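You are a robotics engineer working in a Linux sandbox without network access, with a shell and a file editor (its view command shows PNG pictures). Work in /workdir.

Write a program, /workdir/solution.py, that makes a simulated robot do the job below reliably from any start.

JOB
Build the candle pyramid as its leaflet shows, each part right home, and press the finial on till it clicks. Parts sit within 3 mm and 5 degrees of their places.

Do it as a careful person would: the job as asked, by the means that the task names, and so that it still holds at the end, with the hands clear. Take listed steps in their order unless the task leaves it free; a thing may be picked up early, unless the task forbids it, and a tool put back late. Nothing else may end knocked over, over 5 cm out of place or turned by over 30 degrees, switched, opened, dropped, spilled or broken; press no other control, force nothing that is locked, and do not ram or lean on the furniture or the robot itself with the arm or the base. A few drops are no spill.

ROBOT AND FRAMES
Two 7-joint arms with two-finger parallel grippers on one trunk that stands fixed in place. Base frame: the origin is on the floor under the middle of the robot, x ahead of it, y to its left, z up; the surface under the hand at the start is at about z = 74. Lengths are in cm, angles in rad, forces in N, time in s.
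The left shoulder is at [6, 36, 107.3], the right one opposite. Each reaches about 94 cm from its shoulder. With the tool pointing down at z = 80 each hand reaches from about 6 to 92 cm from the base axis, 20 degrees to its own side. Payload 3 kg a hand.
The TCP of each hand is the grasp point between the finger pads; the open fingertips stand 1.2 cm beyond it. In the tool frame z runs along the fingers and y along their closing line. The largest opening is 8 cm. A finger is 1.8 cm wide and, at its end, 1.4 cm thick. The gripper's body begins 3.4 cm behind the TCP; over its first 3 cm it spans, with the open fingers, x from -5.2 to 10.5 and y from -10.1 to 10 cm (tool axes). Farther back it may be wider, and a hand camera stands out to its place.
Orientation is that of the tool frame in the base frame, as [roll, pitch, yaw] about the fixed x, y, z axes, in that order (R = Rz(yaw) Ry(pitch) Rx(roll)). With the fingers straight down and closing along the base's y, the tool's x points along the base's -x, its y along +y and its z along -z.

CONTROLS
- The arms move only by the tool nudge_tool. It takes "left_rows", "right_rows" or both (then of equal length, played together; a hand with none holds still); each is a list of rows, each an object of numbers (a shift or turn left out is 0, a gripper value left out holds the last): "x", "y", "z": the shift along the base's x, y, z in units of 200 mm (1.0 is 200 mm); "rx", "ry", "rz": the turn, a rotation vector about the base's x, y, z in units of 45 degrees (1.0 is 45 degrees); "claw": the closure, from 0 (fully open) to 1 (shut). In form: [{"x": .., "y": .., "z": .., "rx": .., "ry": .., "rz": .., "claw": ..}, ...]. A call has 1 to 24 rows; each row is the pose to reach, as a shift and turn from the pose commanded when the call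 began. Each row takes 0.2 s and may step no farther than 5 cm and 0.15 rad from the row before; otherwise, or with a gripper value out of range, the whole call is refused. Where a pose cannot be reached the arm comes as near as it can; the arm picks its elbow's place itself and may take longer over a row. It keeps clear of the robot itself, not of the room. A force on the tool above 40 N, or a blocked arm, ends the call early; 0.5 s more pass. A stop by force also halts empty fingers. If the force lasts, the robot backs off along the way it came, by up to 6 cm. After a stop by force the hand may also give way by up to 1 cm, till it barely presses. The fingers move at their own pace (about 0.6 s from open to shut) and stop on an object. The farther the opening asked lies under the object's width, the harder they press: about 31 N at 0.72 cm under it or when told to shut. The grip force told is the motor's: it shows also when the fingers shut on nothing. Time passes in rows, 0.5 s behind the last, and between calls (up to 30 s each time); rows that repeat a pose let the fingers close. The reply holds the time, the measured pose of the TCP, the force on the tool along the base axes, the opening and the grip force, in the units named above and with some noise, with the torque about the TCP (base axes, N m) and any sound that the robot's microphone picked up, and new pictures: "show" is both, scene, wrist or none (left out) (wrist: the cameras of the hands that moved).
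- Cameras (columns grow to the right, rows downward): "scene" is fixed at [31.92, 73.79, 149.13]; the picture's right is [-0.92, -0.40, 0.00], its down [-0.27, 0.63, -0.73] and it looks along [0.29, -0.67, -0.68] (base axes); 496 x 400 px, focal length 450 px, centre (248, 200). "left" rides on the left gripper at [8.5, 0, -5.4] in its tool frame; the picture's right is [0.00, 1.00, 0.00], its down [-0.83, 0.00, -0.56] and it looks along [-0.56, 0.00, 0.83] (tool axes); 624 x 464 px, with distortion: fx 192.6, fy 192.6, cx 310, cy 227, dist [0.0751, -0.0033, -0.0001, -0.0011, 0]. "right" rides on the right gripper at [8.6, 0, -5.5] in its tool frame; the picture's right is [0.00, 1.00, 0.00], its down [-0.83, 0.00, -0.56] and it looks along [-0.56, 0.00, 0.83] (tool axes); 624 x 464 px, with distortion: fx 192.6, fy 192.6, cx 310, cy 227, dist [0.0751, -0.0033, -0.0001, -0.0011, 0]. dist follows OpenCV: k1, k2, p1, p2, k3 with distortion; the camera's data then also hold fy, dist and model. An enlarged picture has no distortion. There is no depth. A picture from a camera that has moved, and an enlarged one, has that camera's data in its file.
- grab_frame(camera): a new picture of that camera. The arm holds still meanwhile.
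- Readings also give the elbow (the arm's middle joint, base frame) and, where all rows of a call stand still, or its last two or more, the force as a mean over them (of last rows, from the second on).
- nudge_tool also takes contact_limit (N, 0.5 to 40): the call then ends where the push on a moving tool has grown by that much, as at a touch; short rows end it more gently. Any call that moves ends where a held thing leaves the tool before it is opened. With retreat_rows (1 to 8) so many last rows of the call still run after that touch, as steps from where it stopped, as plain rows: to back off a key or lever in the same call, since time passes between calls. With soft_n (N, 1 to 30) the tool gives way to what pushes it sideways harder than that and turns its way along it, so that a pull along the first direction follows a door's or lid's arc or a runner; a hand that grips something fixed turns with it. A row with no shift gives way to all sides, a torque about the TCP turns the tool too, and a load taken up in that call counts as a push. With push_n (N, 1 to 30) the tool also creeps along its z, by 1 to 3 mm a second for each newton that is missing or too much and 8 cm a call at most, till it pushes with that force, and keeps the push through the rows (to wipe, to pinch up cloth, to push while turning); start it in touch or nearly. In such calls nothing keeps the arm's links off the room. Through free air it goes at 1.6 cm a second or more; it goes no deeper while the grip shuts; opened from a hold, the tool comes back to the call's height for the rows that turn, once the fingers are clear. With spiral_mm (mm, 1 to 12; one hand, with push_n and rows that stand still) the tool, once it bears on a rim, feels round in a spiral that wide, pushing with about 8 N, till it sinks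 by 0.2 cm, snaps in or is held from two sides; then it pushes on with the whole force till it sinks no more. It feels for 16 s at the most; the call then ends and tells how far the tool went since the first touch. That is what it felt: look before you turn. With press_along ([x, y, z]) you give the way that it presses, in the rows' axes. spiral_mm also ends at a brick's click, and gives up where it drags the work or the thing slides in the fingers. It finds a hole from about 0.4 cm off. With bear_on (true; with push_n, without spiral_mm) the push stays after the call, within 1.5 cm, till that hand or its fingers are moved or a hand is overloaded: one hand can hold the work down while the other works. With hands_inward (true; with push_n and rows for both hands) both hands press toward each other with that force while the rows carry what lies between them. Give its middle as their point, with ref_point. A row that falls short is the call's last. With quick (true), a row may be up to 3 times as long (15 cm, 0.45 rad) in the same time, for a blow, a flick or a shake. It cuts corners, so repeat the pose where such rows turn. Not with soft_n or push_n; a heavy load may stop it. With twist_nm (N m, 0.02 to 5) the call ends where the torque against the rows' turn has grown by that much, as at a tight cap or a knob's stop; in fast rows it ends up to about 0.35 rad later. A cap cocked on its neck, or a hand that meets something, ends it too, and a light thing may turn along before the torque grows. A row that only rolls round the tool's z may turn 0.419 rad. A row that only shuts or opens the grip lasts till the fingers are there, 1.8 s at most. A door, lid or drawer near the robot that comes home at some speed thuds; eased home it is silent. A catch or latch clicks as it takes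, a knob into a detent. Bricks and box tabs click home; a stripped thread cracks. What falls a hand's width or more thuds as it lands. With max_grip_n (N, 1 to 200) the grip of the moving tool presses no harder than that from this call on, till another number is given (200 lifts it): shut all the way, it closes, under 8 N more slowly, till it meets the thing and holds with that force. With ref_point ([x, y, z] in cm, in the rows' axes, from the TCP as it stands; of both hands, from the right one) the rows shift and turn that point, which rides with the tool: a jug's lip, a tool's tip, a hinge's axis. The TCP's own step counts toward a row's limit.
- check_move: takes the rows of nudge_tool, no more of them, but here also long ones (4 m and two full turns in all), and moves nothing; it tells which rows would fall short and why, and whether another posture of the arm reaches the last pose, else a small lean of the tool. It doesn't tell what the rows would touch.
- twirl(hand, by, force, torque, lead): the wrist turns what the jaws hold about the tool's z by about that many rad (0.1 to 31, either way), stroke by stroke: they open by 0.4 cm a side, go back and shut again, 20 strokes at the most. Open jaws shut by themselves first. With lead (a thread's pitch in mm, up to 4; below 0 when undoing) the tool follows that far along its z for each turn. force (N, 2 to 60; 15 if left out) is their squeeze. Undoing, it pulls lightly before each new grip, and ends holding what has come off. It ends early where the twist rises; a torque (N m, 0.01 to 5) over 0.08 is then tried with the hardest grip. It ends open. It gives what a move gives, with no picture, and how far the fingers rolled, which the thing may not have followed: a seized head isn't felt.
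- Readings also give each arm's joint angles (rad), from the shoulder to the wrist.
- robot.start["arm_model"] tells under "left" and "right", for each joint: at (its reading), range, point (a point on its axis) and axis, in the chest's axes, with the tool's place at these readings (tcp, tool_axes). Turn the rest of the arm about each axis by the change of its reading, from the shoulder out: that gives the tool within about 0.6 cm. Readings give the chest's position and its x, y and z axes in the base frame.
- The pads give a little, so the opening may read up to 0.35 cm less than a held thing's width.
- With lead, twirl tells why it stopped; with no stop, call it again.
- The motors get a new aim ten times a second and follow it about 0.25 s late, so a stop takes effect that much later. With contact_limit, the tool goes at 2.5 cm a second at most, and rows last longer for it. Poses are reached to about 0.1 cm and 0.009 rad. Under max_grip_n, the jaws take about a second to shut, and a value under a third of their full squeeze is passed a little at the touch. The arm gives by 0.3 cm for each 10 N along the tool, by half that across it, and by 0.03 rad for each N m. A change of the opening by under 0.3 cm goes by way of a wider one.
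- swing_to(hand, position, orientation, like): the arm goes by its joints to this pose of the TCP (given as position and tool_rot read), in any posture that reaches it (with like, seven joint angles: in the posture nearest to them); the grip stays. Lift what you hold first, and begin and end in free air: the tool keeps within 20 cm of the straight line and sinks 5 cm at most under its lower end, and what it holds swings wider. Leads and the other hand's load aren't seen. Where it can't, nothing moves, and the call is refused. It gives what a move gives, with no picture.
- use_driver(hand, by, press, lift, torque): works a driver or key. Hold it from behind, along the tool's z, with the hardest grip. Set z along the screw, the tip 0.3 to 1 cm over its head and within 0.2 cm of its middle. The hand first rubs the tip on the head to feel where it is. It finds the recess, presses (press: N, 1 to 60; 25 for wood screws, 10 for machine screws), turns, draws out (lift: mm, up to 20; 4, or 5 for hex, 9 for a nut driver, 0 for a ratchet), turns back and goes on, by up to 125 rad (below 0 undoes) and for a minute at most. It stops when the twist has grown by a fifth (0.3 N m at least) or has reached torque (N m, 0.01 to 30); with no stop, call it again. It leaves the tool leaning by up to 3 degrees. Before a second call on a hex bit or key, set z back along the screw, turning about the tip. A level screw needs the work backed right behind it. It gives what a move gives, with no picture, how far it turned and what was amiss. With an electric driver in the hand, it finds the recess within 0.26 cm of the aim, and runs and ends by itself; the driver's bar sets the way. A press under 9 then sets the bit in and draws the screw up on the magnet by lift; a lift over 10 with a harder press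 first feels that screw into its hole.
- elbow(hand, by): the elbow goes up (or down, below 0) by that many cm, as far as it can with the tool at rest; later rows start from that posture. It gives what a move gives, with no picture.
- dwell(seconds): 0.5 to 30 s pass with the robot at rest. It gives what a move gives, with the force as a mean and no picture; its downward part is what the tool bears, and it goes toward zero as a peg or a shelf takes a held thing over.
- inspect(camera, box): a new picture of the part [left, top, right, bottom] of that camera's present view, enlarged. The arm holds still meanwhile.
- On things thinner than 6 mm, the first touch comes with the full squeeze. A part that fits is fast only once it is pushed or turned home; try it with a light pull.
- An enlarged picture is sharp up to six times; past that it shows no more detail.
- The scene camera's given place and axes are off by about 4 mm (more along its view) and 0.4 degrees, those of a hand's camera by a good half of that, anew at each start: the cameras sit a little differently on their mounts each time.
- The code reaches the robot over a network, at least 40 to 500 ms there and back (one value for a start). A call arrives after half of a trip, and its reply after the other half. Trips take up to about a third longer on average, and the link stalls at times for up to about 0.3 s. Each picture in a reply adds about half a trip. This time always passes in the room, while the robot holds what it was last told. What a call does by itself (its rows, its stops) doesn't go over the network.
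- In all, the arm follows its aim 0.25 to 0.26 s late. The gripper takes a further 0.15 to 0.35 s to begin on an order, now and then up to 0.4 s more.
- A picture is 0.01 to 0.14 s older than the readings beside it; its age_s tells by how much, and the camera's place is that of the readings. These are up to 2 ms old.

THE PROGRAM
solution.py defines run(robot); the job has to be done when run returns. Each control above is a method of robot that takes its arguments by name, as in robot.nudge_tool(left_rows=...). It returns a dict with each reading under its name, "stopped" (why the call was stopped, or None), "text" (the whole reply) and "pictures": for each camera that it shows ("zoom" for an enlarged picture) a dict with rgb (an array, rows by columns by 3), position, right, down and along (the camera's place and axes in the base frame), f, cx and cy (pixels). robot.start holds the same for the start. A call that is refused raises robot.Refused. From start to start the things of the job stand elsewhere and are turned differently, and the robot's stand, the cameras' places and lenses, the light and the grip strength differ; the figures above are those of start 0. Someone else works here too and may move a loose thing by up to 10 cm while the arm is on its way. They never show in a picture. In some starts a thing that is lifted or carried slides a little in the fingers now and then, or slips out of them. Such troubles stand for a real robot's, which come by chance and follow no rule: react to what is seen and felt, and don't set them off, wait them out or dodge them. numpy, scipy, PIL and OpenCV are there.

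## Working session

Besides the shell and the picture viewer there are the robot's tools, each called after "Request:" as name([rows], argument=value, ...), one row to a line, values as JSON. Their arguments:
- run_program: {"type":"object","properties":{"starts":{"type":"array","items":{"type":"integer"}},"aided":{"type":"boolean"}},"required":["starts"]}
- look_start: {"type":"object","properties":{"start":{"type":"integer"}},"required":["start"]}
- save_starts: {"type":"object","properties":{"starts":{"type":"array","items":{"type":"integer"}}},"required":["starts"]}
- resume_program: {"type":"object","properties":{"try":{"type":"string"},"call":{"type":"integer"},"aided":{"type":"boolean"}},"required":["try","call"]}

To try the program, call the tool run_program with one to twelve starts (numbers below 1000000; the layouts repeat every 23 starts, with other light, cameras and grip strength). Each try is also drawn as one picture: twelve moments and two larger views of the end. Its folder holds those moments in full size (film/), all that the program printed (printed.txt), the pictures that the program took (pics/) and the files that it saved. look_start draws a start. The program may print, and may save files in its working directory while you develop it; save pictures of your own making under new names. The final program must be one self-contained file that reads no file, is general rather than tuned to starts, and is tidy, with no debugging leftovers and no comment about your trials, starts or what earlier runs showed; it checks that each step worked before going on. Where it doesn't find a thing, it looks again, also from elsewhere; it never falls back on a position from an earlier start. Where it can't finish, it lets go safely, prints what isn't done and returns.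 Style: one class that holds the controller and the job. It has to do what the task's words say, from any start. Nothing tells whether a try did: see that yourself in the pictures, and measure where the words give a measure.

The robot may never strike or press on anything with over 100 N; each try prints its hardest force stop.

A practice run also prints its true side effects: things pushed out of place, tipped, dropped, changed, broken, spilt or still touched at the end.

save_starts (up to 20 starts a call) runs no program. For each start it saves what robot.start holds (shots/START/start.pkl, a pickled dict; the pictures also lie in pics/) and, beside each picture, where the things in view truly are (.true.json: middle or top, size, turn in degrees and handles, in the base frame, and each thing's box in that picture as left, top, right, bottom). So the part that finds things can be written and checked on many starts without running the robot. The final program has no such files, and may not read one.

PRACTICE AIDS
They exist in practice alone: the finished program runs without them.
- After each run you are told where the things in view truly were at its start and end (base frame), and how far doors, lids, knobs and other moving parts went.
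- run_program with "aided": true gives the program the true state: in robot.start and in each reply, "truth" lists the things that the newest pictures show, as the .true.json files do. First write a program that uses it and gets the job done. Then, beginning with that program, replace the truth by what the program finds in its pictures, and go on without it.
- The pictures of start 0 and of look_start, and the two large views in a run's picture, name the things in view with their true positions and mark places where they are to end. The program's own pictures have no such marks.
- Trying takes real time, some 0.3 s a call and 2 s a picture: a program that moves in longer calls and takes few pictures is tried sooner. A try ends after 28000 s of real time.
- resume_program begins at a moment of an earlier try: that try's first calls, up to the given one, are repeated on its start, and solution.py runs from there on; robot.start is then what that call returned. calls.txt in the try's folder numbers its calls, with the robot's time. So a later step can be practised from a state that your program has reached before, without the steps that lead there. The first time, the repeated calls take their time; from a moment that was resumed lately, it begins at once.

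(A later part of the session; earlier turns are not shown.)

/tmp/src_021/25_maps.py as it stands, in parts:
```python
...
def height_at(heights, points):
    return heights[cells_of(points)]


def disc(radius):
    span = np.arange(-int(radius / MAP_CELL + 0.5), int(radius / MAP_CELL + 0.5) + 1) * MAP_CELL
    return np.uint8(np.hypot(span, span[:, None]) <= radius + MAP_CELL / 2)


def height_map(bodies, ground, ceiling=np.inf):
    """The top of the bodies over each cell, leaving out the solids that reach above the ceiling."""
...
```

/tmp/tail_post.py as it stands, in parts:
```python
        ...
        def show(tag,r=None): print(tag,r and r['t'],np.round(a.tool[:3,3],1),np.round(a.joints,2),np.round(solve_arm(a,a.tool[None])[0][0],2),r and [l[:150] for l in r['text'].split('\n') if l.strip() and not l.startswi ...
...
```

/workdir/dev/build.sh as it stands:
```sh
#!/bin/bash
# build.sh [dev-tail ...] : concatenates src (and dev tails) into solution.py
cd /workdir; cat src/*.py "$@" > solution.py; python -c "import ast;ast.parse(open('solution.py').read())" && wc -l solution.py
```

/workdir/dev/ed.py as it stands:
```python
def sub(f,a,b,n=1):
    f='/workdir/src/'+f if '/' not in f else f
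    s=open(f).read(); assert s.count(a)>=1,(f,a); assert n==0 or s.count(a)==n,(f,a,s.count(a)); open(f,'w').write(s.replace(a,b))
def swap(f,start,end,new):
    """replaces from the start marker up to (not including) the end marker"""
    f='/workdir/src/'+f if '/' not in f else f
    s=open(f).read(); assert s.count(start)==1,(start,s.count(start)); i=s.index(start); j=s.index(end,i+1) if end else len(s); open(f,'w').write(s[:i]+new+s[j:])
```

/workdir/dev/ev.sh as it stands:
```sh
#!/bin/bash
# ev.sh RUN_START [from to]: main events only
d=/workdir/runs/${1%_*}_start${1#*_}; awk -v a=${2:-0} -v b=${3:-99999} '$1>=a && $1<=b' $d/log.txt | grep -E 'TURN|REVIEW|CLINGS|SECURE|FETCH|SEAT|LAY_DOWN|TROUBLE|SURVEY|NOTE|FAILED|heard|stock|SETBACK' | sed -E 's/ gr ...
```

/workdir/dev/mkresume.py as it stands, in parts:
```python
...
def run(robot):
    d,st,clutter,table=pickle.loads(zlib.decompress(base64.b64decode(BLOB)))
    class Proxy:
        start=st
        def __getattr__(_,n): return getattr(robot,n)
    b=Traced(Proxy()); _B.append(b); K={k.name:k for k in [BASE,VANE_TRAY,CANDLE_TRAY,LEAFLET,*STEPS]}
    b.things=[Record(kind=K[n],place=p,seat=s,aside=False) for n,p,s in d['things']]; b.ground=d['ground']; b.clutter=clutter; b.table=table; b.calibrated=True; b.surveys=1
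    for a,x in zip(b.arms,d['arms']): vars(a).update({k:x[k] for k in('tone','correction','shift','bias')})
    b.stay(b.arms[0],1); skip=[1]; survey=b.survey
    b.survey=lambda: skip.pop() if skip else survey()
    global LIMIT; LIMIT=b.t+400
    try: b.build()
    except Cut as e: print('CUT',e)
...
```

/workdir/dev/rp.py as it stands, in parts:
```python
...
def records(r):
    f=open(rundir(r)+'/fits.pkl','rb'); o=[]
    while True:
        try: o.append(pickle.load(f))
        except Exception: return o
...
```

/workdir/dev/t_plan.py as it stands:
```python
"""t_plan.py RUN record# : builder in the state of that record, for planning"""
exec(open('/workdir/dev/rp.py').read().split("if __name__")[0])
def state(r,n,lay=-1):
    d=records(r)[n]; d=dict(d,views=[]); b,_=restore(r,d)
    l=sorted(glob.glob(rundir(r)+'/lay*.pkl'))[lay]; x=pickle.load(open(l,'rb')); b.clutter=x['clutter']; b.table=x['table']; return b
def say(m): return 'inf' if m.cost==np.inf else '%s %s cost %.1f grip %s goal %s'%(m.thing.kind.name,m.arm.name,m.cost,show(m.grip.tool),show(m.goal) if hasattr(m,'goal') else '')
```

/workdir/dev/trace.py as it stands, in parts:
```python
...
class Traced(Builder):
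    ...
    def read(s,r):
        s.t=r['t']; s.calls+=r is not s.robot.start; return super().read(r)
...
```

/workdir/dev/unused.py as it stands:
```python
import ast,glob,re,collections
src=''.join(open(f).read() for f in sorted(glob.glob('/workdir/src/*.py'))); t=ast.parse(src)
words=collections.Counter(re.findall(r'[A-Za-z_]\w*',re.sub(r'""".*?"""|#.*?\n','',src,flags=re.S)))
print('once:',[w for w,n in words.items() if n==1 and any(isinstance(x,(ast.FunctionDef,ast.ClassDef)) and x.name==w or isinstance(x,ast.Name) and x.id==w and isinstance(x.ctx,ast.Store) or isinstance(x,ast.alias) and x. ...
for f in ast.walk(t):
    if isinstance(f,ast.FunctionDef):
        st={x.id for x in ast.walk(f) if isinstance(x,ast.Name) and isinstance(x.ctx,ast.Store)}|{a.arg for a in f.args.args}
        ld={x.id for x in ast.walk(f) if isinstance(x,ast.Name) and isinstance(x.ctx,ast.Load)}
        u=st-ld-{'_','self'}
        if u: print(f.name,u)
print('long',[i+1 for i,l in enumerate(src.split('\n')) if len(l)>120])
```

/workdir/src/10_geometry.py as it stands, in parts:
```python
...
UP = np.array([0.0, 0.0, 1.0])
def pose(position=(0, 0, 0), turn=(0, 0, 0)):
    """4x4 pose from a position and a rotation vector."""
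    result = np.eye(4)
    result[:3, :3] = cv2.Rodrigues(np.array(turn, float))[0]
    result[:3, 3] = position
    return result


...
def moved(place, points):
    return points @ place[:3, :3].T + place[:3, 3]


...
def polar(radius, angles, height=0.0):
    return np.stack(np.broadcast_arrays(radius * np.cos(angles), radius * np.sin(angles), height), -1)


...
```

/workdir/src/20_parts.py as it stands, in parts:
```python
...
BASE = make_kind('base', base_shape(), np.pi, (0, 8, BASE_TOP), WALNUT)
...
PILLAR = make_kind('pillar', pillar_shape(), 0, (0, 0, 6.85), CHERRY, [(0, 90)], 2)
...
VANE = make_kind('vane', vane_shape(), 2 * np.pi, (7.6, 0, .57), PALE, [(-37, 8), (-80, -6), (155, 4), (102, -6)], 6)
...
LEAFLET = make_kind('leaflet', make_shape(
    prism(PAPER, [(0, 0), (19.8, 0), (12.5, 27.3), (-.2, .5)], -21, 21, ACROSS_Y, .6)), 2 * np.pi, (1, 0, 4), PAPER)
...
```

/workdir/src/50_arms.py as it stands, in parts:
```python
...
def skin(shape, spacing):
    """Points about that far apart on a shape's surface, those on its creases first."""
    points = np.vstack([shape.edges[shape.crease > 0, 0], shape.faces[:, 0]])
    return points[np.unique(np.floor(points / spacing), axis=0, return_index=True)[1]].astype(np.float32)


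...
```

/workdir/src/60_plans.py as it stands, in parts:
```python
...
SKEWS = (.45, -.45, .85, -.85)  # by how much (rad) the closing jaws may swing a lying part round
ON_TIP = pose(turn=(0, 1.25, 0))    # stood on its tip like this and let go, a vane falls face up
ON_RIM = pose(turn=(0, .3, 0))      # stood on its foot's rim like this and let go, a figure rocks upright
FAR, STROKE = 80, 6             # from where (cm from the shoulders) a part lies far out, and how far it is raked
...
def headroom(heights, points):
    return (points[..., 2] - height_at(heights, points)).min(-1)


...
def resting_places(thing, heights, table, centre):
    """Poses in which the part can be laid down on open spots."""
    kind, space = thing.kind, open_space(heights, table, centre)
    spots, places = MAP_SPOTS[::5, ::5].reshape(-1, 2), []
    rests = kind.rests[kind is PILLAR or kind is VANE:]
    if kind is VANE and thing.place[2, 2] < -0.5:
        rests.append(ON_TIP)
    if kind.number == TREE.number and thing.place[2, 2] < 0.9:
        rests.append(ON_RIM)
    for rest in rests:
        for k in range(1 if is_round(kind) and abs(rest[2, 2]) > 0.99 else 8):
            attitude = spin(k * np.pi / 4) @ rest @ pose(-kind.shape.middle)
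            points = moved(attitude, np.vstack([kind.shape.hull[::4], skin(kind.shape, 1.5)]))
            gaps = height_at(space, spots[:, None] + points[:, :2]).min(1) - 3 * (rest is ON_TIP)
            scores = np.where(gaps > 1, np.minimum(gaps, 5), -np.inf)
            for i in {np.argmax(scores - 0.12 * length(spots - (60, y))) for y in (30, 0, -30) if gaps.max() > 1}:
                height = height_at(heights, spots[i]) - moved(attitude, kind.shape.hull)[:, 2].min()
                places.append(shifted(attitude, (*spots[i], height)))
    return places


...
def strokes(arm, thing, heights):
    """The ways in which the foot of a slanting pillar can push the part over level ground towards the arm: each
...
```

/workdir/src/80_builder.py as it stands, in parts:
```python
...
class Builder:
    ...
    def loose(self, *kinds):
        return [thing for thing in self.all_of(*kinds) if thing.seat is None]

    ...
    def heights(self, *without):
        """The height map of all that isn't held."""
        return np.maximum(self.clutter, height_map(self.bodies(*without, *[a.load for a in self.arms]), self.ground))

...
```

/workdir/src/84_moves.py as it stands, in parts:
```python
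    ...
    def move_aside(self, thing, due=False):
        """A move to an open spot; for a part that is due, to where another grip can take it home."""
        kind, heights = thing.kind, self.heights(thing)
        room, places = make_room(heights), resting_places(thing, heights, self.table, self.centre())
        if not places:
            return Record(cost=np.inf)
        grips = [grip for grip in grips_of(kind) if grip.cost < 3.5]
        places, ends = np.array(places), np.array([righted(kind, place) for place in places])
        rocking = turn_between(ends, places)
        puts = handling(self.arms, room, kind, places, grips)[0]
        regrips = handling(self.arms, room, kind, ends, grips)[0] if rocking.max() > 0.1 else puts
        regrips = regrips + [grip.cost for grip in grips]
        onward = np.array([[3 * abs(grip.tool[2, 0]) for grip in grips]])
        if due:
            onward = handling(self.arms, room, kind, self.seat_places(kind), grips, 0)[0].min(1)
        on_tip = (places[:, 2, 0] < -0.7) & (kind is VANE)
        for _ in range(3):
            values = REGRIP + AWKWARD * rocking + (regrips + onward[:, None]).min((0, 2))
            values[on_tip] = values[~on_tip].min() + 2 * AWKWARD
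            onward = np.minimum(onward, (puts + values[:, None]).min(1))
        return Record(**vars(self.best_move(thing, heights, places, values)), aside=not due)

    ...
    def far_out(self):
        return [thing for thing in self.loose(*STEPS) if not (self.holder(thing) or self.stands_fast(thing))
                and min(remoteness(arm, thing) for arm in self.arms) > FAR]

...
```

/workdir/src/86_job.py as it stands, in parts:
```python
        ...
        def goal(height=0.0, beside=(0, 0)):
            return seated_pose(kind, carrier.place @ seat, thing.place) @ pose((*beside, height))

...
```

```bash
cd /workdir && echo "LIMIT=280" > /tmp/lim.py && dev/build.sh dev/trace.py /tmp/lim.py && python dev/unused.py
```

```text
2520 solution.py
once: ['SimpleNamespace', 'inv', '__init__', 'run']
long []
```

Request:
run_program(starts=[216,184])

```text
start 216: the program ran to its end; ended at 283 s after 149 calls; force stops 0; side effects: none; picture: runs/037_start216/film.png
truly, at the start (base frame, cm): pyramid base middle [66.0, 5.0, 76.6], turned -90.0 degrees; turntable middle [65.5, 37.5, 83.4], turned -90.0 degrees; wooden fir tree middle [56.4, 48.8, 77.0], turned 9.0 degrees; wooden toadstool middle [50.8, 8.2, 76.3], turned -74.0 degrees; wooden acorn middle [52.0, -4.4, 76.6], turned 88.0 degrees; candle middle [76.0, 41.0, 78.1], turned -90.0 degrees; candle middle [76.0, 35.5, 78.1], turned -90.0 degrees; candle middle [76.0, 30.0, 78.1], turned -90.0 degrees; candle middle [76.0, 24.5, 78.1], turned -90.0 degrees; turned pillar middle [63.5, 24.5, 81.9], turned -90.0 degrees; turned pillar middle [69.5, 24.5, 81.9], turned -90.0 degrees; bridge bar middle [67.1, -29.3, 75.6], turned 179.0 degrees; vane hub middle [48.6, -28.6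, 75.8], turned 75.0 degrees; vane middle [85.1, 1.5, 74.7], turned 6.0 degrees; vane middle [56.2, -17.5, 76.7], turned -90.0 degrees; vane middle [61.4, -17.5, 76.7], turned -90.0 degrees
truly, at the end (base frame, cm): pyramid base middle [66.0, 5.0, 76.6], turned -90.0 degrees; turntable middle [66.0, 5.0, 84.9], turned -91.0 degrees; wooden fir tree middle [56.4, 48.8, 77.0], turned 9.0 degrees; wooden toadstool middle [67.9, 1.5, 79.5], turned 179.0 degrees; wooden acorn middle [68.1, 8.4, 79.8], turned 21.0 degrees; candle middle [76.0, 41.0, 78.1], turned -90.0 degrees; candle middle [76.0, 35.5, 78.1], turned -90.0 degrees; candle middle [76.0, 30.0, 78.1], turned -90.0 degrees; candle middle [76.0, 24.5, 78.1], turned -90.0 degrees; turned pillar middle [63.5, 24.5, 81.9], turned -90.0 degrees; turned pillar middle [69.5, 24.5, 81.9], turned -90.0 degrees; bridge bar middle [67.1, -29.3, 75.6], turned 179.0 degrees; vane hub middle [48.6, -28.6, 75.8], turned 75.0 degrees; vane middle [54.8, 32.6, 75.6], turned -46.0 degrees; vane middle [56.2, -17.5, 76.7], turned -90.0 degrees; vane middle [61.4, -17.5, 76.7], turned -90.0 degrees
CUT time
t 282 cpu 79

start 184: the program ran to its end; ended at 311 s after 154 calls; force stops 0; side effects: none; picture: runs/037_start184/film.png
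truly, at the start (base frame, cm): pyramid base middle [66.0, 10.0, 76.6], turned -90.0 degrees; turntable middle [64.7, 42.2, 83.4], turned -71.0 degrees; wooden fir tree middle [63.1, 23.9, 77.0], turned -2.0 degrees; wooden toadstool middle [49.3, 40.0, 77.2], turned 90.0 degrees; wooden acorn middle [51.1, 17.4, 76.6], turned 68.0 degrees; candle middle [77.3, 46.9, 78.1], turned -93.0 degrees; candle middle [77.0, 41.4, 78.1], turned -93.0 degrees; candle middle [76.6, 35.9, 78.1], turned -93.0 degrees; candle middle [76.3, 30.4, 78.1], turned -93.0 degrees; turned pillar middle [63.8, 31.2, 81.9], turned -93.0 degrees; turned pillar middle [69.8, 30.8, 81.9], turned -93.0 degrees; bridge bar middle [73.9, -27.9, 75.6], turned 132.0 degrees; vane hub middle [60.1, -41.6, 74.9], turned 46.0 degrees; vane middle [46.1, -18.8, 75.1], turned -138.0 degrees; vane middle [56.2, -12.5, 76.7], turned -90.0 degrees; vane middle [71.8, -12.4, 75.6], turned 156.0 degrees
truly, at the end (base frame, cm): pyramid base middle [66.0, 10.0, 76.6], turned -90.0 degrees; turntable middle [66.0, 10.0, 84.9], turned 119.0 degrees; wooden fir tree middle [63.1, 23.9, 77.0], turned -2.0 degrees; wooden toadstool middle [62.6, 12.0, 79.5], turned 165.0 degrees; wooden acorn middle [66.0, 6.0, 79.8], turned 152.0 degrees; candle middle [77.3, 46.9, 78.1], turned -93.0 degrees; candle middle [77.0, 41.4, 78.1], turned -93.0 degrees; candle middle [76.6, 35.9, 78.1], turned -93.0 degrees; candle middle [76.3, 30.4, 78.1], turned -93.0 degrees; turned pillar middle [63.8, 31.2, 81.9], turned -93.0 degrees; turned pillar middle [69.8, 30.8, 81.9], turned -93.0 degrees; bridge bar middle [73.9, -27.9, 75.6], turned 132.0 degrees; vane hub middle [60.1, -41.6, 74.9], turned 46.0 degrees; vane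 middle [46.1, -18.8, 75.1], turned -138.0 degrees; vane middle [56.2, -12.5, 76.7], turned -90.0 degrees; vane middle [71.8, -12.4, 75.6], turned 156.0 degrees
CUT time
t 311 cpu 82
```

```bash
cd /workdir; for r in 037_216 037_184; do echo $r; dev/ev.sh $r 0 320 | cut -c1-190 | head -30; done
```

```text
037_216
   0.0 SURVEY
  24.2 stock#0 missing []
  66.0 REVIEW
  66.0 stock#24 missing []
  83.6 FETCH vane left cost 16.0 seat None aside goal (51.49 36.00 76.05 | -22.0 8.0 -45.0)
 115.0 LAY_DOWN vane left cost 10.2 seat None aside goal (51.39 35.87 76.14 | -41.0 8.0 -45.0)
 136.1 FETCH turntable left cost 0.0 seat 0  goal (65.96 5.05 76.40 | 0.0 -0.0 -105.0)
 153.4 SEAT turntable left cost 0.0 seat 0  goal (65.96 5.05 76.40 | 0.0 -0.0 -180.0)
 176.3   NOTE turntable 0 off [-0.02  0.02  0.02] 0.1 deg
 176.3 FETCH toadstool right cost 2.9 seat 0  goal (67.94 1.55 77.16 | 0.0 0.0 134.6)
 200.3 SEAT toadstool right cost 1.2 seat 0  goal (67.94 1.55 77.16 | 0.0 0.0 134.6)
 229.6   NOTE toadstool 0 off [0.   0.08 0.  ] 1.4 deg
 229.6 FETCH acorn left cost 4.1 seat 0  goal (68.03 8.46 77.23 | 0.3 -0.3 -151.2)
 253.2 SEAT acorn left cost 1.2 seat 0  goal (68.03 8.46 77.23 | 0.3 -0.3 -151.2)
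 282.5   NOTE acorn 0 off [-0.    0.02  0.04] 0.3 deg
037_184
   0.0 SURVEY
  21.7 stock#0 missing []
  69.1 REVIEW
  69.1 stock#24 missing []
  80.6 FETCH vane left cost 22.2 seat None aside goal (62.26 -21.21 76.07 | 3.0 8.0 90.0)
 110.5 LAY_DOWN vane left cost 17.1 seat None aside goal (62.26 -21.21 76.07 | 3.0 8.0 90.0)
 131.9   CLINGS vane [0.32 0.17 0.39]
 137.9 FETCH turntable left cost 0.0 seat 0  goal (66.14 10.01 76.44 | -0.0 0.0 -105.0)
 161.5 SEAT turntable left cost 0.0 seat 0  goal (66.14 10.01 76.44 | 0.0 0.0 30.0)
 193.0   NOTE turntable 0 off [-0.03  0.    0.03] 0.2 deg
 193.0 FETCH acorn right cost 2.2 seat 0  goal (66.15 6.00 77.24 | 0.0 -0.1 89.9)
 224.1 SEAT acorn right cost 1.3 seat 0  goal (66.15 6.00 77.24 | 0.0 -0.1 89.9)
 251.9   NOTE acorn 0 off [-0.08  0.01 -0.  ] 0.8 deg
 251.9 FETCH toadstool left cost 2.0 seat 0  goal (62.73 12.07 77.25 | 0.1 -0.0 -74.9)
 273.0 SEAT toadstool left cost 1.7 seat 0  goal (62.73 12.07 77.25 | 0.1 -0.0 -74.9)
 310.9   NOTE toadstool 0 off [-0.02 -0.07  0.07] 0.6 deg
```

```bash
cd /workdir && export OMP_NUM_THREADS=1; grep -n "FETCH turntable" runs/035_start216/log.txt | head -2 | cut -c1-100; sed -n 60,70p runs/035_start216/calls.txt | cut -c1-140; python - <<'EOF'
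exec(open('/workdir/dev/t_plan.py').read())
for r,lo,hi in [('035_216',125,170),('035_217',230,300),('031_184',60,130)]:
    print(r,[(i,round(d['t']),d['what']) for i,d in enumerate(records(r)) if lo<d['t']<hi][-14:])
EOF
dev/ev.sh 035_217 150 320 | cut -c1-150 | head -20; grep -n "FETCH" runs/035_start217/log.txt | head -8 | cut -c1-80
```

```text
145: 148.5 c66 FETCH turntable left cost 0.0 seat 0  grip (-0.00 0.00 13.90 | 180.0 0.0 180.0) skew 
60 142.7 s inspect
61 144.7 s nudge_tool
62 144.8 s inspect
63 147.2 s nudge_tool
64 147.3 s inspect
65 148.5 s nudge_tool
66 148.6 s inspect
67 158.4 s nudge_tool
68 158.5 s inspect
69 159.3 s nudge_tool
70 161.7 s nudge_tool
035_216 [(39, 133, 'refit'), (40, 133, 'refit'), (41, 133, 'refit'), (42, 133, 'refit'), (43, 133, 'refit'), (44, 133, 'refit'), (45, 133, 'refit'), (46, 133, 'refit'), (47, 133, 'refit'), (48, 133, 'refit'), (49, 133, 'stock'), (50, 158, 'refit'), (51, 162, 'refit'), (52, 168, 'refit')]
035_217 [(49, 264, 'refit'), (50, 264, 'refit'), (51, 264, 'refit'), (52, 264, 'refit'), (53, 264, 'refit'), (54, 264, 'refit'), (55, 264, 'refit'), (56, 264, 'refit'), (57, 264, 'refit'), (58, 264, 'refit'), (59, 264, 'refit'), (60, 264, 'stock'), (61, 291, 'refit'), (62, 299, 'refit')]
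031_184 [(25, 80, 'refit'), (26, 90, 'refit'), (27, 94, 'refit'), (28, 101, 'refit'), (29, 110, 'refit'), (30, 110, 'refit'), (31, 114, 'refit'), (32, 114, 'refit'), (33, 122, 'refit'), (34, 127, 'refit'), (35, 127, 'refit')]
 151.5 SEAT turntable left cost 0.0 seat 0  goal (66.03 9.87 76.30 | 0.0 0.1 60.0)
 183.4   NOTE turntable 0 off [-0.03  0.03  0.03] 0.0 deg
 183.4 FETCH acorn right cost 2.9 seat 0  goal (68.04 6.50 77.08 | 0.0 0.0 120.4)
 211.7 TROUBLE ('the right arm fell short of its aim')
 211.7 SETBACK ('the right arm fell short of its aim') 
 215.5 SETBACK ('the right arm fell short of its aim') 
 215.5 SURVEY
 264.4 REVIEW
 264.4 stock#60 missing []
 278.0 FETCH acorn right cost 1.7 seat 0  goal (68.04 6.41 77.04 | 0.1 0.0 120.3)
 306.4 SEAT acorn right cost 0.1 seat 0  goal (68.04 6.41 77.04 | 0.1 0.0 120.3)
74:  83.3 c35 FETCH vane left cost 22.4 seat None aside grip (2.33 0.00 1.29 | 1
81: 118.8 c43 FETCH turntable left cost 0.0 seat 0  grip (-0.00 0.00 13.90 | 180
110: 183.4 c77 FETCH acorn right cost 2.9 seat 0  grip (-0.46 0.00 3.04 | 180.0 
200: 278.0 c120 FETCH acorn right cost 1.7 seat 0  grip (-0.46 0.00 3.04 | 180.0
229: 339.9 c152 FETCH toadstool left cost 5.2 seat 0  grip (0.07 0.00 3.59 | 180
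260: 405.8 c184 FETCH fir tree left cost 2.4 seat 0  grip (-0.37 0.00 2.23 | 180
289: 463.5 c214 FETCH candle left cost 0.5 seat 2  grip (0.11 0.00 4.73 | 180.0 
314: 511.3 c242 FETCH candle left cost 0.0 seat 0  grip (-0.00 0.00 4.75 | 180.0
```

```bash
cd /workdir && export OMP_NUM_THREADS=1; python dev/mkresume.py 035_216 50 1 && sed -i 's/LIMIT=b.t+400/LIMIT=b.t+150/' /tmp/resume.py && dev/build.sh dev/trace.py /tmp/resume.py
```

```text
158.4 refit 19360
2535 solution.py
```

Request:
resume_program(try="035_start216", call=66)

```text
start 216: the program ran to its end; ended at 313 s after 71 calls; force stops 0; side effects: none; picture: runs/038_start216/film.png
truly, at the start (base frame, cm): pyramid base middle [66.0, 5.0, 76.6], turned -90.0 degrees; turntable middle [65.5, 37.5, 83.4], turned -90.0 degrees; wooden fir tree middle [56.4, 48.8, 77.0], turned 9.0 degrees; wooden toadstool middle [50.8, 8.2, 76.3], turned -74.0 degrees; wooden acorn middle [52.0, -4.4, 76.6], turned 88.0 degrees; candle middle [76.0, 41.0, 78.1], turned -90.0 degrees; candle middle [76.0, 35.5, 78.1], turned -90.0 degrees; candle middle [76.0, 30.0, 78.1], turned -90.0 degrees; candle middle [76.0, 24.5, 78.1], turned -90.0 degrees; turned pillar middle [63.5, 24.5, 81.9], turned -90.0 degrees; turned pillar middle [69.5, 24.5, 81.9], turned -90.0 degrees; bridge bar middle [67.1, -29.3, 75.6], turned 179.0 degrees; vane hub middle [48.6, -28.6, 75.8], turned 75.0 degrees; vane middle [85.1, 1.5, 74.7], turned 6.0 degrees; vane middle [56.2, -17.5, 76.7], turned -90.0 degrees; vane middle [61.4, -17.5, 76.7], turned -90.0 degrees
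truly, at the end (base frame, cm): pyramid base middle [66.0, 5.0, 76.6], turned -90.0 degrees; turntable middle [65.5, 37.5, 83.4], turned -90.0 degrees; wooden fir tree middle [56.4, 48.8, 77.0], turned 9.0 degrees; wooden toadstool middle [50.8, 8.2, 76.3], turned -74.0 degrees; wooden acorn middle [52.0, -4.4, 76.6], turned 88.0 degrees; candle middle [76.0, 41.0, 78.1], turned -90.0 degrees; candle middle [76.0, 35.5, 78.1], turned -90.0 degrees; candle middle [76.0, 30.0, 78.1], turned -90.0 degrees; candle middle [75.9, 24.6, 78.1], turned -89.0 degrees; turned pillar middle [63.5, 24.6, 81.9], turned -90.0 degrees; turned pillar middle [90.0, 22.9, 74.9], turned -97.0 degrees; bridge bar middle [67.1, -29.3, 75.6], turned 179.0 degrees; vane hub middle [48.6, -28.6, 75.8], turned 75.0 degrees; vane middle [54.8, 27.4, 75.6], turned 43.0 degrees; vane middle [56.2, -17.5, 76.7], turned -90.0 degrees; vane middle [61.4, -17.5, 76.7], turned -90.0 degrees
Setback: no grip brings the turntable home
CUT time
```

```bash
cd /workdir; cut -c1-230 runs/038_start216/log.txt | head -90
```

```text
 149.4 c1 FETCH pillar left cost 6.3 seat None  grip (0.07 0.00 11.84 | 180.0 -12.0 180.0) skew 0.00 asp | 0.0 0.0 15.0) goal (94.60 -1.03 74.47 | 0.0 -43.0 -7.1) cpu 6
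 156.1 c2    travel left (69.59 24.63 93.86 | 179.8 -12.7 -167.4) [-0.1  0.6  0.3  1.6 -0.1  1.2  0.4] planned [0.  0.6 0.1 1.6 0.  1.2 0.4]
 156.1 c3   fit#0 pillar loose OK ['0.51/0.59', '0.48/0.55'] sh 0.5 d [ 0.05 -0.05  0.15] [-0.1 -0.4  1. ] (69.42 24.49 75.17 | -0.2 -0.1 -1.8)
 159.4 c6   fit#1 pillar loose OK ['0.52/0.59', '0.36/0.40'] sh 0.6 d [-0.04  0.05 -0.01] [ 0.1 -0.1 -0.5] (69.39 24.54 75.16 | -0.1 -0.2 -2.4)
 164.6 c9    cmd l 2 {} (69.38 24.43 87.09 | -179.9 -11.7 -167.5) F [1.1, -0.2, -1.1] w 1.66 23.6
 166.3 c11   fit#2 pillar held OK ['0.53/0.62', '0.28/0.31', '0.17/0.33'] sh 0.6 d [-0.05  0.11 -0.07] [ 0.4  0.2 -0. ] (69.30 24.55 78.57 | 0.4 -0.2 12.5)
 166.3 c11   stroke [-3.1  7.4 -0. ] vane (88.57 0.90 75.22 | -37.8 7.7 8.1)
 166.3 c11 RAKE pillar left cost 6.0 seat None  grip (-0.01 -0.01 12.00 | -179.5 -11.9 179.9) skew 0.00 asp | 0.0 0.0 0.0) goal (94.60 -1.03 74.47 | 0.0 -43.0 -7.1) cpu 9
 172.1 c12    travel left (86.55 0.08 88.30 | -179.8 31.2 172.8) [ 0.4  1.2  0.1  0.8 -0.4  0.6  0.6] planned [ 0.4  1.2 -0.   0.9 -0.3  0.6  0.5]
 172.1 c13   fit#3 pillar held OK ['0.53/0.74', '0.28/0.35', '0.08/0.21'] sh 0.6 d [ 0.04 -0.07 -0.09] [-0.1  0.  -0.1] (94.73 -0.94 79.44 | 0.1 -43.0 -7.2)
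 172.1 c14   fit#4 vane loose OK ['0.75/0.79', '0.07/0.11', '0.47/0.60'] sh 0.9 d [ 0.09  0.06 -0.06] [ 0.9  0.2 -0.3] (88.66 0.96 75.16 | -36.8 7.7 8.0)
 175.1 c15    bring () rest [-0.09 -0.06 -0.22] 0.2 deg
 181.8 c18   fit#5 vane loose OK ['0.03/0.09', '0.77/0.81', '0.02/0.06', '0.58/0.67', '0.30/0.37', '0.00/0.05', '0.31/0.34', '0.76/0.80', '0.02/0.06', '0.57/0.66'] sh 0.9 d [1.65 1.87 0.05] [  0.7   0.1 -25.2] (87.99 8.36 75.21 | 
 181.8 c18 SETBACK RuntimeError('no grip brings the turntable home') 
 199.8 c19 SET_DOWN pillar
 203.0 c20    travel left (85.63 23.50 92.09 | -179.6 30.8 172.8) [-0.1  0.8  0.3  1.5 -0.4  0.4  0.3] planned [ 0.1  0.8  0.   1.5 -0.1  0.3  0.1]
 209.8 c22    cmd l 13 {'contact_limit': 5} (85.52 23.51 79.45 | -179.6 30.9 172.8) F [-1.6, 1.1, -0.4] w 1.66 23.2 the left forearm leant on something, up to 4 N TOUCH 4 (
 211.1 c23    cmd l 2 {} (85.53 23.53 79.57 | -179.6 30.9 172.9) F [-0.7, 0.3, 1.4] w 3.38 0.1
 211.1 c24   free pillar [0.02 0.01 0.  ]
 214.1 c25 SURVEY
 219.3 c27    straighten left 19.2 [-0.4 -0.2  0.7  2.3  0.2  1.1 -0.7] [ 0.2 -0.2  0.2  2.3  0.   1.  -0.6]
 219.3 c27    travel left (51.39 19.67 107.02 | 179.9 0.0 128.4) [ 0.2 -0.2  0.2  2.3  0.   1.  -0.6] planned [ 0.2 -0.2  0.2  2.3  0.   1.  -0.6]
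 222.0 c29    travel left (77.60 17.63 107.07 | -179.6 0.1 128.4) [ 0.2  0.7  0.1  1.1 -0.1  1.4 -0.6] planned [ 0.2  0.7  0.1  1.1 -0.1  1.4 -0.6]
 224.9 c31    travel left (75.05 45.35 107.06 | 179.9 0.3 128.2) [-0.2  0.5  0.   1.4 -0.   1.3 -1. ] planned [-0.2  0.5  0.1  1.4 -0.   1.3 -1. ]
 227.3 c33    travel left (51.33 49.85 106.83 | 179.7 0.0 128.3) [-0.3 -0.2 -0.   2.3 -0.   1.  -1.2] planned [-0.4 -0.2  0.1  2.3  0.   1.  -1.2]
 230.8 c35    travel right (51.02 -12.48 107.04 | -179.9 -0.1 -128.5) [ 0.2 -0.1  0.3  2.2  0.   1.1 -0.4] planned [ 0.5 -0.1  0.   2.2  0.   1.1 -0.4]
 233.5 c37    travel right (77.83 -10.40 106.97 | 179.7 0.2 -128.4) [ 0.2  0.8  0.2  0.9 -0.2  1.5 -0.5] planned [ 0.3  0.8  0.   0.9  0.   1.5 -0.6]
 236.4 c39    travel right (74.94 -38.44 107.24 | -179.9 0.0 -128.3) [-0.2  0.5  0.2  1.4 -0.1  1.2 -0.9] planned [-0.   0.4 -0.   1.4  0.   1.2 -0.9]
 239.5 c41    travel right (51.40 -42.10 107.00 | -180.0 0.0 -128.7) [-0.2 -0.3  0.1  2.4  0.   1.  -1.1] planned [-0.1 -0.3 -0.1  2.4 -0.   1.  -1. ]
 239.5 c42   fit#6 base loose OK ['0.65/0.69'] sh 5.6 d [0.01 0.01 0.01] [-0. -0. -0.] (65.93 5.04 74.02 | 0.0 -0.0 90.1)
 239.5 c42 REVIEW
 239.5 c42   fit#7 candle tray loose OK ['0.72/0.77'] sh 4.7 d [-0.01  0.01  0.02] [-0.  0.  0.] (63.89 32.54 73.96 | 0.0 0.2 0.1)
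 239.5 c42   fit#8 vane tray loose OK ['0.66/0.78'] sh 3.9 d [ 0.03  0.02 -0.03] [ 0.1 -0.   0. ] (63.98 -22.46 73.98 | 0.0 0.0 0.1)
 239.5 c42   fit#9 leaflet loose OK ['0.60/0.75'] sh 1.9 d [-0.   -0.04  0.02] [-0.  0. -0.] (91.43 -26.41 74.06 | 0.0 0.0 1.6)
 239.5 c42   fit#10 turntable loose OK ['0.65/0.66'] sh 4.2 d [-0.04  0.    0.02] [-0.1  0.1  0. ] (65.39 37.52 74.91 | 0.2 -0.1 180.0)
 239.5 c42   fit#11 fir tree loose OK ['0.61/0.65'] sh 1.3 d [-0.02  0.01  0.03] [-0. -0.  0.] (56.34 48.76 74.06 | -0.3 0.1 12.7)
 239.5 c42   fit#12 toadstool loose OK ['0.45/0.56', '0.44/0.54'] sh 2.2 d [-0.03 -0.02 -0.01] [-0.3  0.5 -0.6] (50.67 8.15 74.12 | -0.6 1.3 46.7)
 239.5 c42   fit#13 acorn loose OK ['0.54/0.64', '0.53/0.64'] sh 2.7 d [ 0.03  0.02 -0.03] [ 0.7 -0.1 -0.3] (51.97 -4.41 74.01 | 0.2 -0.2 -6.9)
 239.5 c42   fit#14 candle loose OK ['0.62/0.75'] sh 2.5 d [-0.05  0.06 -0.  ] [ 0.3 -0.2 -1.3] (75.82 24.57 74.91 | -0.3 0.3 -6.6)
 239.5 c42   fit#15 candle loose OK ['0.58/0.74'] sh 1.8 d [0.03 0.03 0.04] [ 0.5 -0.5  0. ] (75.94 35.58 74.91 | 0.4 -0.4 3.1)
 239.5 c42   fit#16 candle loose OK ['0.58/0.72'] sh 2.2 d [-0.06  0.03 -0.01] [0.4 0.5 0.7] (75.86 30.07 74.84 | 0.2 0.8 0.6)
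 239.5 c42   fit#17 candle loose OK ['0.57/0.75'] sh 1.3 d [-0.09  0.06  0.  ] [ 0.6  0.6 -0.1] (75.59 41.22 74.94 | 1.6 3.1 -2.0)
 239.5 c42   fit#18 pillar loose OK ['0.59/0.66'] sh 2.6 d [-0.06  0.07  0.01] [ 0.1 -0.1  2.3] (63.35 24.55 75.03 | -0.2 -0.0 -2.4)
 239.5 c42   fit#19 bridge bar loose OK ['0.69/0.74'] sh 4.7 d [ 0.03  0.   -0.02] [ 0.2 -0.  -0. ] (67.11 -29.27 74.90 | -0.1 0.1 -1.1)
 239.5 c42   fit#20 hub loose OK ['0.47/0.73', '0.49/0.74'] sh 2.1 d [ 0.04 -0.   -0.02] [-0.  -0.5  0. ] (48.63 -28.58 74.93 | -0.5 -0.6 14.8)
 239.5 c42   fit#21 vane loose OK ['0.75/0.77', '0.09/0.12', '0.00/0.00'] sh 5.3 d [0.02 0.01 0.02] [ 0.  -0.3 -0.1] (61.36 -12.50 76.85 | -0.1 3.0 -89.9)
 239.5 c42   fit#22 vane loose OK ['0.72/0.74', '0.14/0.18', '0.00/0.00'] sh 4.4 d [-0.01  0.01  0.04] [0.4 0.8 0.3] (56.11 -12.50 76.87 | -0.8 3.3 -89.5)
 239.5 c42   fit#23 vane loose OK ['0.82/0.84', '0.09/0.12', '0.00/0.00'] sh 5.6 d [0.   0.01 0.01] [0.1 0.2 0.1] (71.75 -12.48 76.88 | 0.5 3.4 -89.8)
 239.5 c42   fit#24 vane loose OK ['0.80/0.81', '0.10/0.13', '0.00/0.00'] sh 5.2 d [0.01 0.02 0.01] [ 0.2 -0.1  0. ] (76.96 -12.48 76.90 | 1.6 3.4 -89.8)
 239.5 c42   fit#25 vane loose OK ['0.77/0.78', '0.13/0.16', '0.00/0.00'] sh 5.6 d [0.01 0.   0.01] [0.1 0.1 0.1] (66.53 -12.50 76.85 | -0.9 3.2 -89.8)
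 239.5 c42   fit#26 vane loose OK ['0.77/0.79', '0.11/0.16', '0.56/0.63'] sh 2.8 d [-0.13 -0.    0.07] [ 0.1 -0.1 -0. ] (87.86 8.36 75.28 | -35.9 7.8 -17.2)
 239.5 c42   fit#27 finial loose OK ['0.57/0.64'] sh 1.4 d [ 0.01 -0.03  0.01] [-0.1  0.5  0.2] (55.34 -41.19 74.02 | -0.2 0.0 2.0)
 239.5 c42 stock#28 missing []
 239.5 c42   sound [76. 41. 78.]
 248.3 c43    travel left (75.74 41.47 99.85 | 179.9 -0.2 -179.8) [-0.1  0.5  0.   1.5 -0.   1.1 -0.1] planned [-0.1  0.5  0.1  1.5 -0.1  1.1 -0. ]
 249.8 c46   sound [56. 49. 77.]
 253.2 c47    travel left (56.52 48.74 99.79 | -179.8 0.0 -180.0) [-0.2  0.  -0.1  2.3  0.   0.9 -0.3] planned [-0.3  0.   0.1  2.3  0.   0.9 -0.2]
 255.2 c50      base None (65.93 5.04 74.02 | 0.0 -0.0 90.1)
 255.2 c50      vane tray None (63.98 -22.46 73.98 | 0.0 0.0 0.1)
 255.2 c50      candle tray None (63.89 32.54 73.96 | 0.0 0.2 0.1)
 255.2 c50      leaflet None (91.43 -26.41 74.06 | 0.0 0.0 1.6)
 255.2 c50      turntable None (65.39 37.52 74.91 | 0.2 -0.1 180.0)
 255.2 c50      candle None (75.82 24.57 74.91 | -0.3 0.3 -6.6)
 255.2 c50      candle None (75.94 35.58 74.91 | 0.4 -0.4 3.1)
 255.2 c50      candle None (75.86 30.07 74.84 | 0.2 0.8 0.6)
 255.2 c50      candle None (75.59 41.22 74.94 | 1.6 3.1 -2.0)
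 255.2 c50      pillar None (63.35 24.55 75.03 | -0.2 -0.0 -2.4)
 255.2 c50      bridge bar None (67.11 -29.27 74.90 | -0.1 0.1 -1.1)
 255.2 c50      vane None (61.36 -12.50 76.85 | -0.1 3.0 -89.9)
 255.2 c50      vane None (56.11 -12.50 76.87 | -0.8 3.3 -89.5)
 255.2 c50      vane None (71.75 -12.48 76.88 | 0.5 3.4 -89.8)
 255.2 c50      vane None (76.96 -12.48 76.90 | 1.6 3.4 -89.8)
 255.2 c50      vane None (66.53 -12.50 76.85 | -0.9 3.2 -89.8)
 255.2 c50      vane None (87.86 8.36 75.28 | -35.9 7.8 -17.2)
 255.2 c50      hub None (48.63 -28.58 74.93 | -0.5 -0.6 14.8)
 255.2 c50      fir tree None (56.34 48.76 74.06 | -0.3 0.1 12.7)
 255.2 c50      toadstool None (50.67 8.15 74.12 | -0.6 1.3 46.7)
 255.2 c50      acorn None (51.97 -4.41 74.01 | 0.2 -0.2 -6.9)
 255.2 c50      finial None (55.34 -41.19 74.02 | -0.2 0.0 2.0)
 255.2 c50      pillar None (83.12 23.81 74.90 | -90.8 60.5 -97.8)
 255.2 c50     cal (0.09 0.05 -0.55 | -0.1 -0.1 0.0) [0. 0. 0.] [-0.09  0.03 -0.07]
 255.2 c50     cal (-0.23 0.09 -0.10 | -0.1 0.0 -0.3) [-0.03  0.05 -0.01] [ 0.06 -0.09  0.17]
 255.2 c50 FETCH vane left cost 24.9 seat None aside grip (1.80 0.00 1.42 | 180.0 -46.0 -0.0) skew 0.00 asp | 21.0 0.0 0.0) goal (51.46 24.03 76.05 | -16.0 8.0 45.0) cpu 54
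 284.1 c53    straighten left 2.8 [ 0.   1.3  0.5  0.9 -0.5  0.3 -2.9] [ 0.2  1.3  0.2  0.9  0.1  0.3 -3.2]
 284.1 c53    travel left (89.86 8.41 83.39 | 161.4 -36.6 -3.8) [ 0.2  1.3  0.2  0.9  0.1  0.3 -3.2] planned [ 0.2  1.2  0.2  1.   0.2  0.3 -3.3]
 284.1 c54   fit#29 vane loose OK ['0.83/0.85', '0.06/0.14', '0.57/0.81'] sh 1.4 d [ 0.05  0.03 -0.03] [ 0.3  0.2 -0.1] (87.92 8.39 75.25 | -35.7 8.1 -17.2)
 287.4 c57   fit#30 vane loose OK ['0.79/0.81', '0.07/0.09', '0.36/0.63'] sh 1.5 d [-0.01 -0.03 -0.01] [-1.8  0.5  0.2] (87.91 8.36 75.24 | -37.5 8.0 -17.3)
 292.2 c60    cmd l 2 {} (89.94 8.34 76.40 | 159.7 -36.0 -2.7) F [-0.4, -0.3, 3.3] w 1.16 16.4
 294.0 c62   fit#31 vane held OK ['0.73/0.81'] sh 1.3 d [0.07 0.02 0.19] [ 0.  -0.2  0.1] (88.01 8.66 78.60 | -16.3 7.7 -17.1)
 294.0 c62 LAY_DOWN vane left cost 15.8 seat None aside grip (1.73 0.01 1.36 | 179.9 -45.8 -0.1) skew 0.00 asp | 0.0 0.0 0.0) goal (51.46 24.03 76.05 | -16.0 8.0 45.0) cpu 58
```

View /workdir/runs/038_start216/film.png

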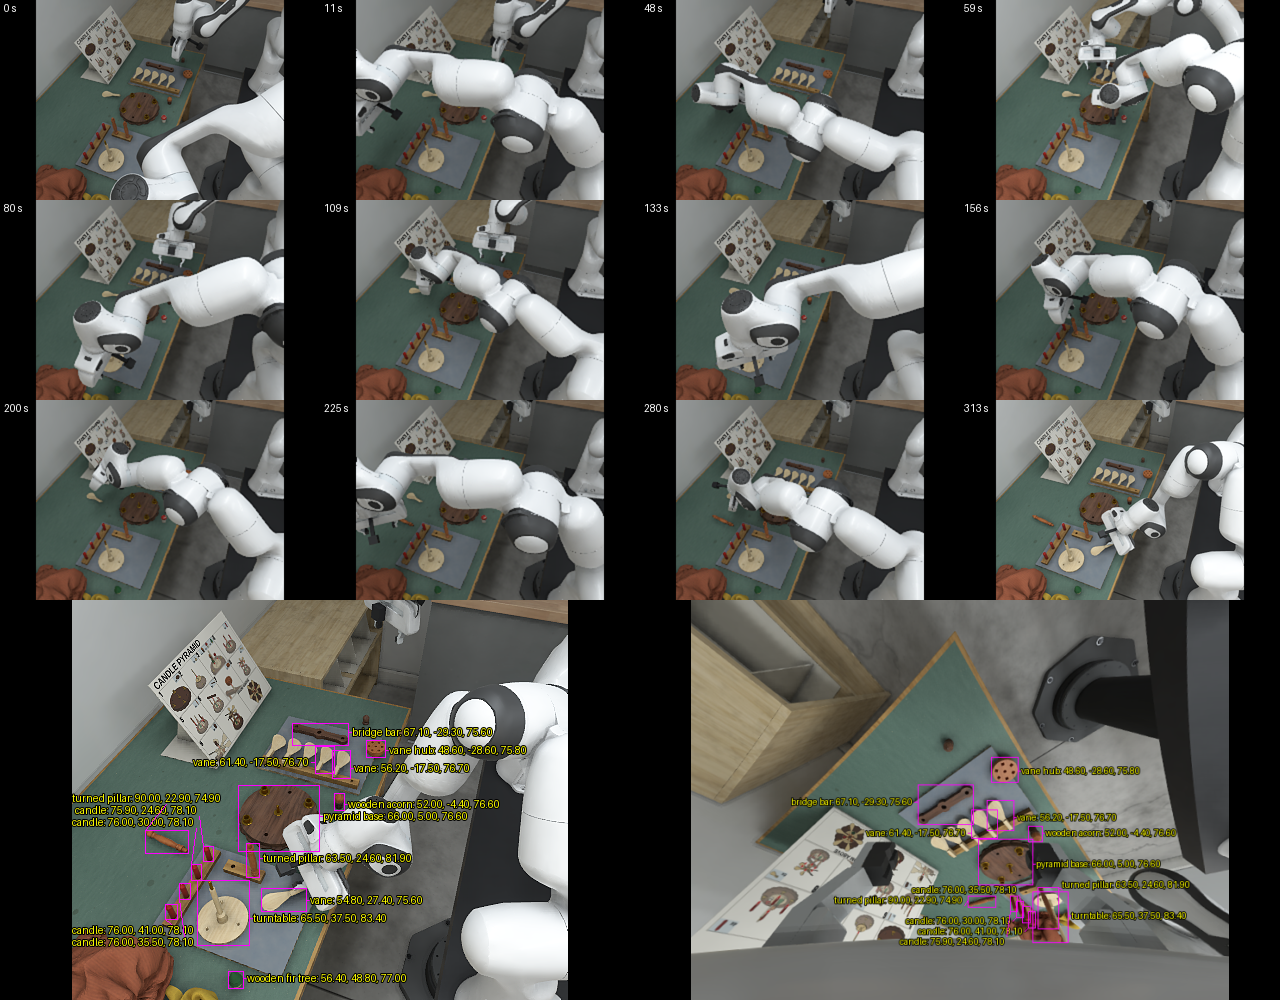

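```bash
cd /workdir && export OMP_NUM_THREADS=1; cat > /tmp/e.py <<'EOF'
exec(open('/workdir/dev/ed.py').read())
sub('src/60_plans.py','''    if kind is VANE and thing.place[2, 2] < -0.5:
        rests.append(ON_TIP)''','''    if kind is VANE and thing.place[2, 2] < -0.5 or kind is PILLAR:
        rests.append(ON_TIP)''')
sub('src/60_plans.py','''# stood on its tip like this and let go, a vane falls face up''','''# stood on its tip like this and let go, a vane falls face up, a pillar flat''')
sub('src/84_moves.py','''on_tip = (places[:, 2, 0] < -0.7) & (kind is VANE)''','''on_tip = np.isclose(places[:, 2, 2], ON_TIP[2, 2])''')
EOF
python /tmp/e.py; cat > /tmp/t.py <<'EOF'
exec(open('/workdir/dev/t_plan.py').read())
def first(r,t): return next(i for i,d in enumerate(records(r)) if d['t']>=t and not any(a['load'] for a in d['arms']))
import shutil
# pillar lay-down after raking
d=records('038_216')[5]; b=state('038_216',5,0)
p=b.arms[0].load; print(p and p.kind.name); m=b.move_aside(p); print(say(m), show(m.goal@m.grip.tool) if m.cost<np.inf else '')
b=state('035_217',first('035_217',279),1)
for t in b.things:
    if t.kind in (LEAFLET,VANE,PILLAR,BASE): print(t.kind.name,show(t.place))
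thing=b.far_out()[0]; pil=b.loose(PILLAR)[0]; heights=b.heights(pil,thing); arm=b.arms[0]
middle, points = moved(thing.place, thing.kind.shape.middle), moved(thing.place, skin(thing.kind.shape, 0.5))
own, level = cv2.dilate(height_map([(thing.kind.shape, thing.place)], 0), disc(0.8)), height_at(heights, middle)
print('level',level, 'footprint',height_at(heights,points).max())
for arm in b.arms:
  outward = np.arctan2(*(middle - arm.points[1])[1::-1])
  backs, shares = np.arange(1, 9, 0.5), np.linspace(0, 1, 12)[:, None, None]
  for swerve, yaw, slant in itertools.product(np.linspace(-1.2, 1.2, 7), (0,), (0.75,)):
        way = -polar(1, outward + swerve)
        place = pose((*middle[:2], level + 0.45), (outward + yaw) * UP) @ pose(turn=(0, -slant, 0))
        rod = moved(place, skin(PILLAR.shape, 0.5))
        back = backs[headroom(own, rod - backs[:, None, None] * way) < 0].max(initial=1) + 0.5
        print(arm.name,'%.1f'%swerve,np.round(way,1),back,'rod %.1f'%headroom(heights, rod + ((back + STROKE) * shares - back) * way).min(), np.round(height_at(heights, points + (STROKE + 1) * shares * way).max(-1)-level,1))
  print(arm.name,len(list(strokes(arm,thing,heights))))
EOF
python /tmp/t.py 2>&1 | cut -c1-200
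```

```text
pillar
inf 
base (66.02 9.86 73.89 | 0.0 0.0 90.0)
pillar (63.49 29.41 74.91 | -0.2 -0.0 -1.7)
pillar (69.52 29.45 74.88 | -0.1 -0.0 -1.6)
vane (61.42 -7.69 76.73 | -0.3 2.9 -89.9)
vane (66.62 -7.69 76.71 | -0.1 2.8 -89.9)
vane (94.85 1.70 75.13 | -35.8 8.2 165.8)
vane (70.50 -32.45 75.25 | -34.6 8.0 -148.3)
vane (84.91 19.19 75.08 | -36.1 7.8 -104.2)
vane (49.49 4.02 75.31 | -21.7 12.3 -149.0)
leaflet (87.77 -23.61 74.01 | 0.0 0.1 2.9)
level 73.9235025882828 footprint 73.9235025882828
left -1.2 [ 0.  1. -0.] 3.0 rod 0.2 [0.  0.  0.  0.  0.  0.  0.  0.  0.  0.4 0.5 0.6]
left -0.8 [-0.4  0.9 -0. ] 4.0 rod 0.2 [0.  0.  0.  0.  0.  0.  0.  0.3 0.4 0.5 0.6 0.7]
left -0.4 [-0.7  0.7 -0. ] 6.0 rod 0.2 [0.  0.  0.  0.  0.  0.  0.  0.  0.3 0.5 0.5 0.6]
left 0.0 [-0.9  0.4 -0. ] 9.0 rod 0.2 [0. 0. 0. 0. 0. 0. 0. 0. 0. 0. 0. 0.]
left 0.4 [-1. -0. -0.] 8.0 rod 0.2 [0. 0. 0. 0. 0. 0. 0. 0. 0. 0. 0. 0.]
left 0.8 [-0.9 -0.4 -0. ] 3.5 rod 0.2 [0. 0. 0. 0. 0. 0. 0. 0. 0. 0. 0. 0.]
left 1.2 [-0.7 -0.7 -0. ] 3.0 rod 0.2 [ 0.   0.   0.   0.   0.   0.  13.4 12.9 11.8 11.3 10.2  9.6]
left 18
right -1.2 [-0.7  0.7 -0. ] 5.0 rod -11.2 [0.  0.  0.  0.  0.  0.  0.  0.  0.3 0.5 0.5 0.6]
right -0.8 [-0.9  0.4 -0. ] 8.5 rod -16.4 [0. 0. 0. 0. 0. 0. 0. 0. 0. 0. 0. 0.]
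right -0.4 [-1. -0. -0.] 8.5 rod 0.2 [0. 0. 0. 0. 0. 0. 0. 0. 0. 0. 0. 0.]
right 0.0 [-0.9 -0.4 -0. ] 5.0 rod 0.2 [0.  0.  0.  0.  0.  0.  0.  0.  0.  0.  0.  5.2]
right 0.4 [-0.7 -0.7 -0. ] 4.0 rod 0.2 [ 0.   0.   0.   0.   0.   0.  13.4 12.9 12.3 11.3 10.7  9.6]
right 0.8 [-0.3 -0.9 -0. ] 4.0 rod -3.7 [ 0.   0.   0.   0.   0.  16.2 16.2 16.2 15.6 15.1 14.  14. ]
right 1.2 [ 0.1 -1.  -0. ] 4.5 rod -8.6 [ 0.   0.   0.   0.   0.  18.9 19.5 19.5 19.5 19.5 20.5 20.5]
right 4
```

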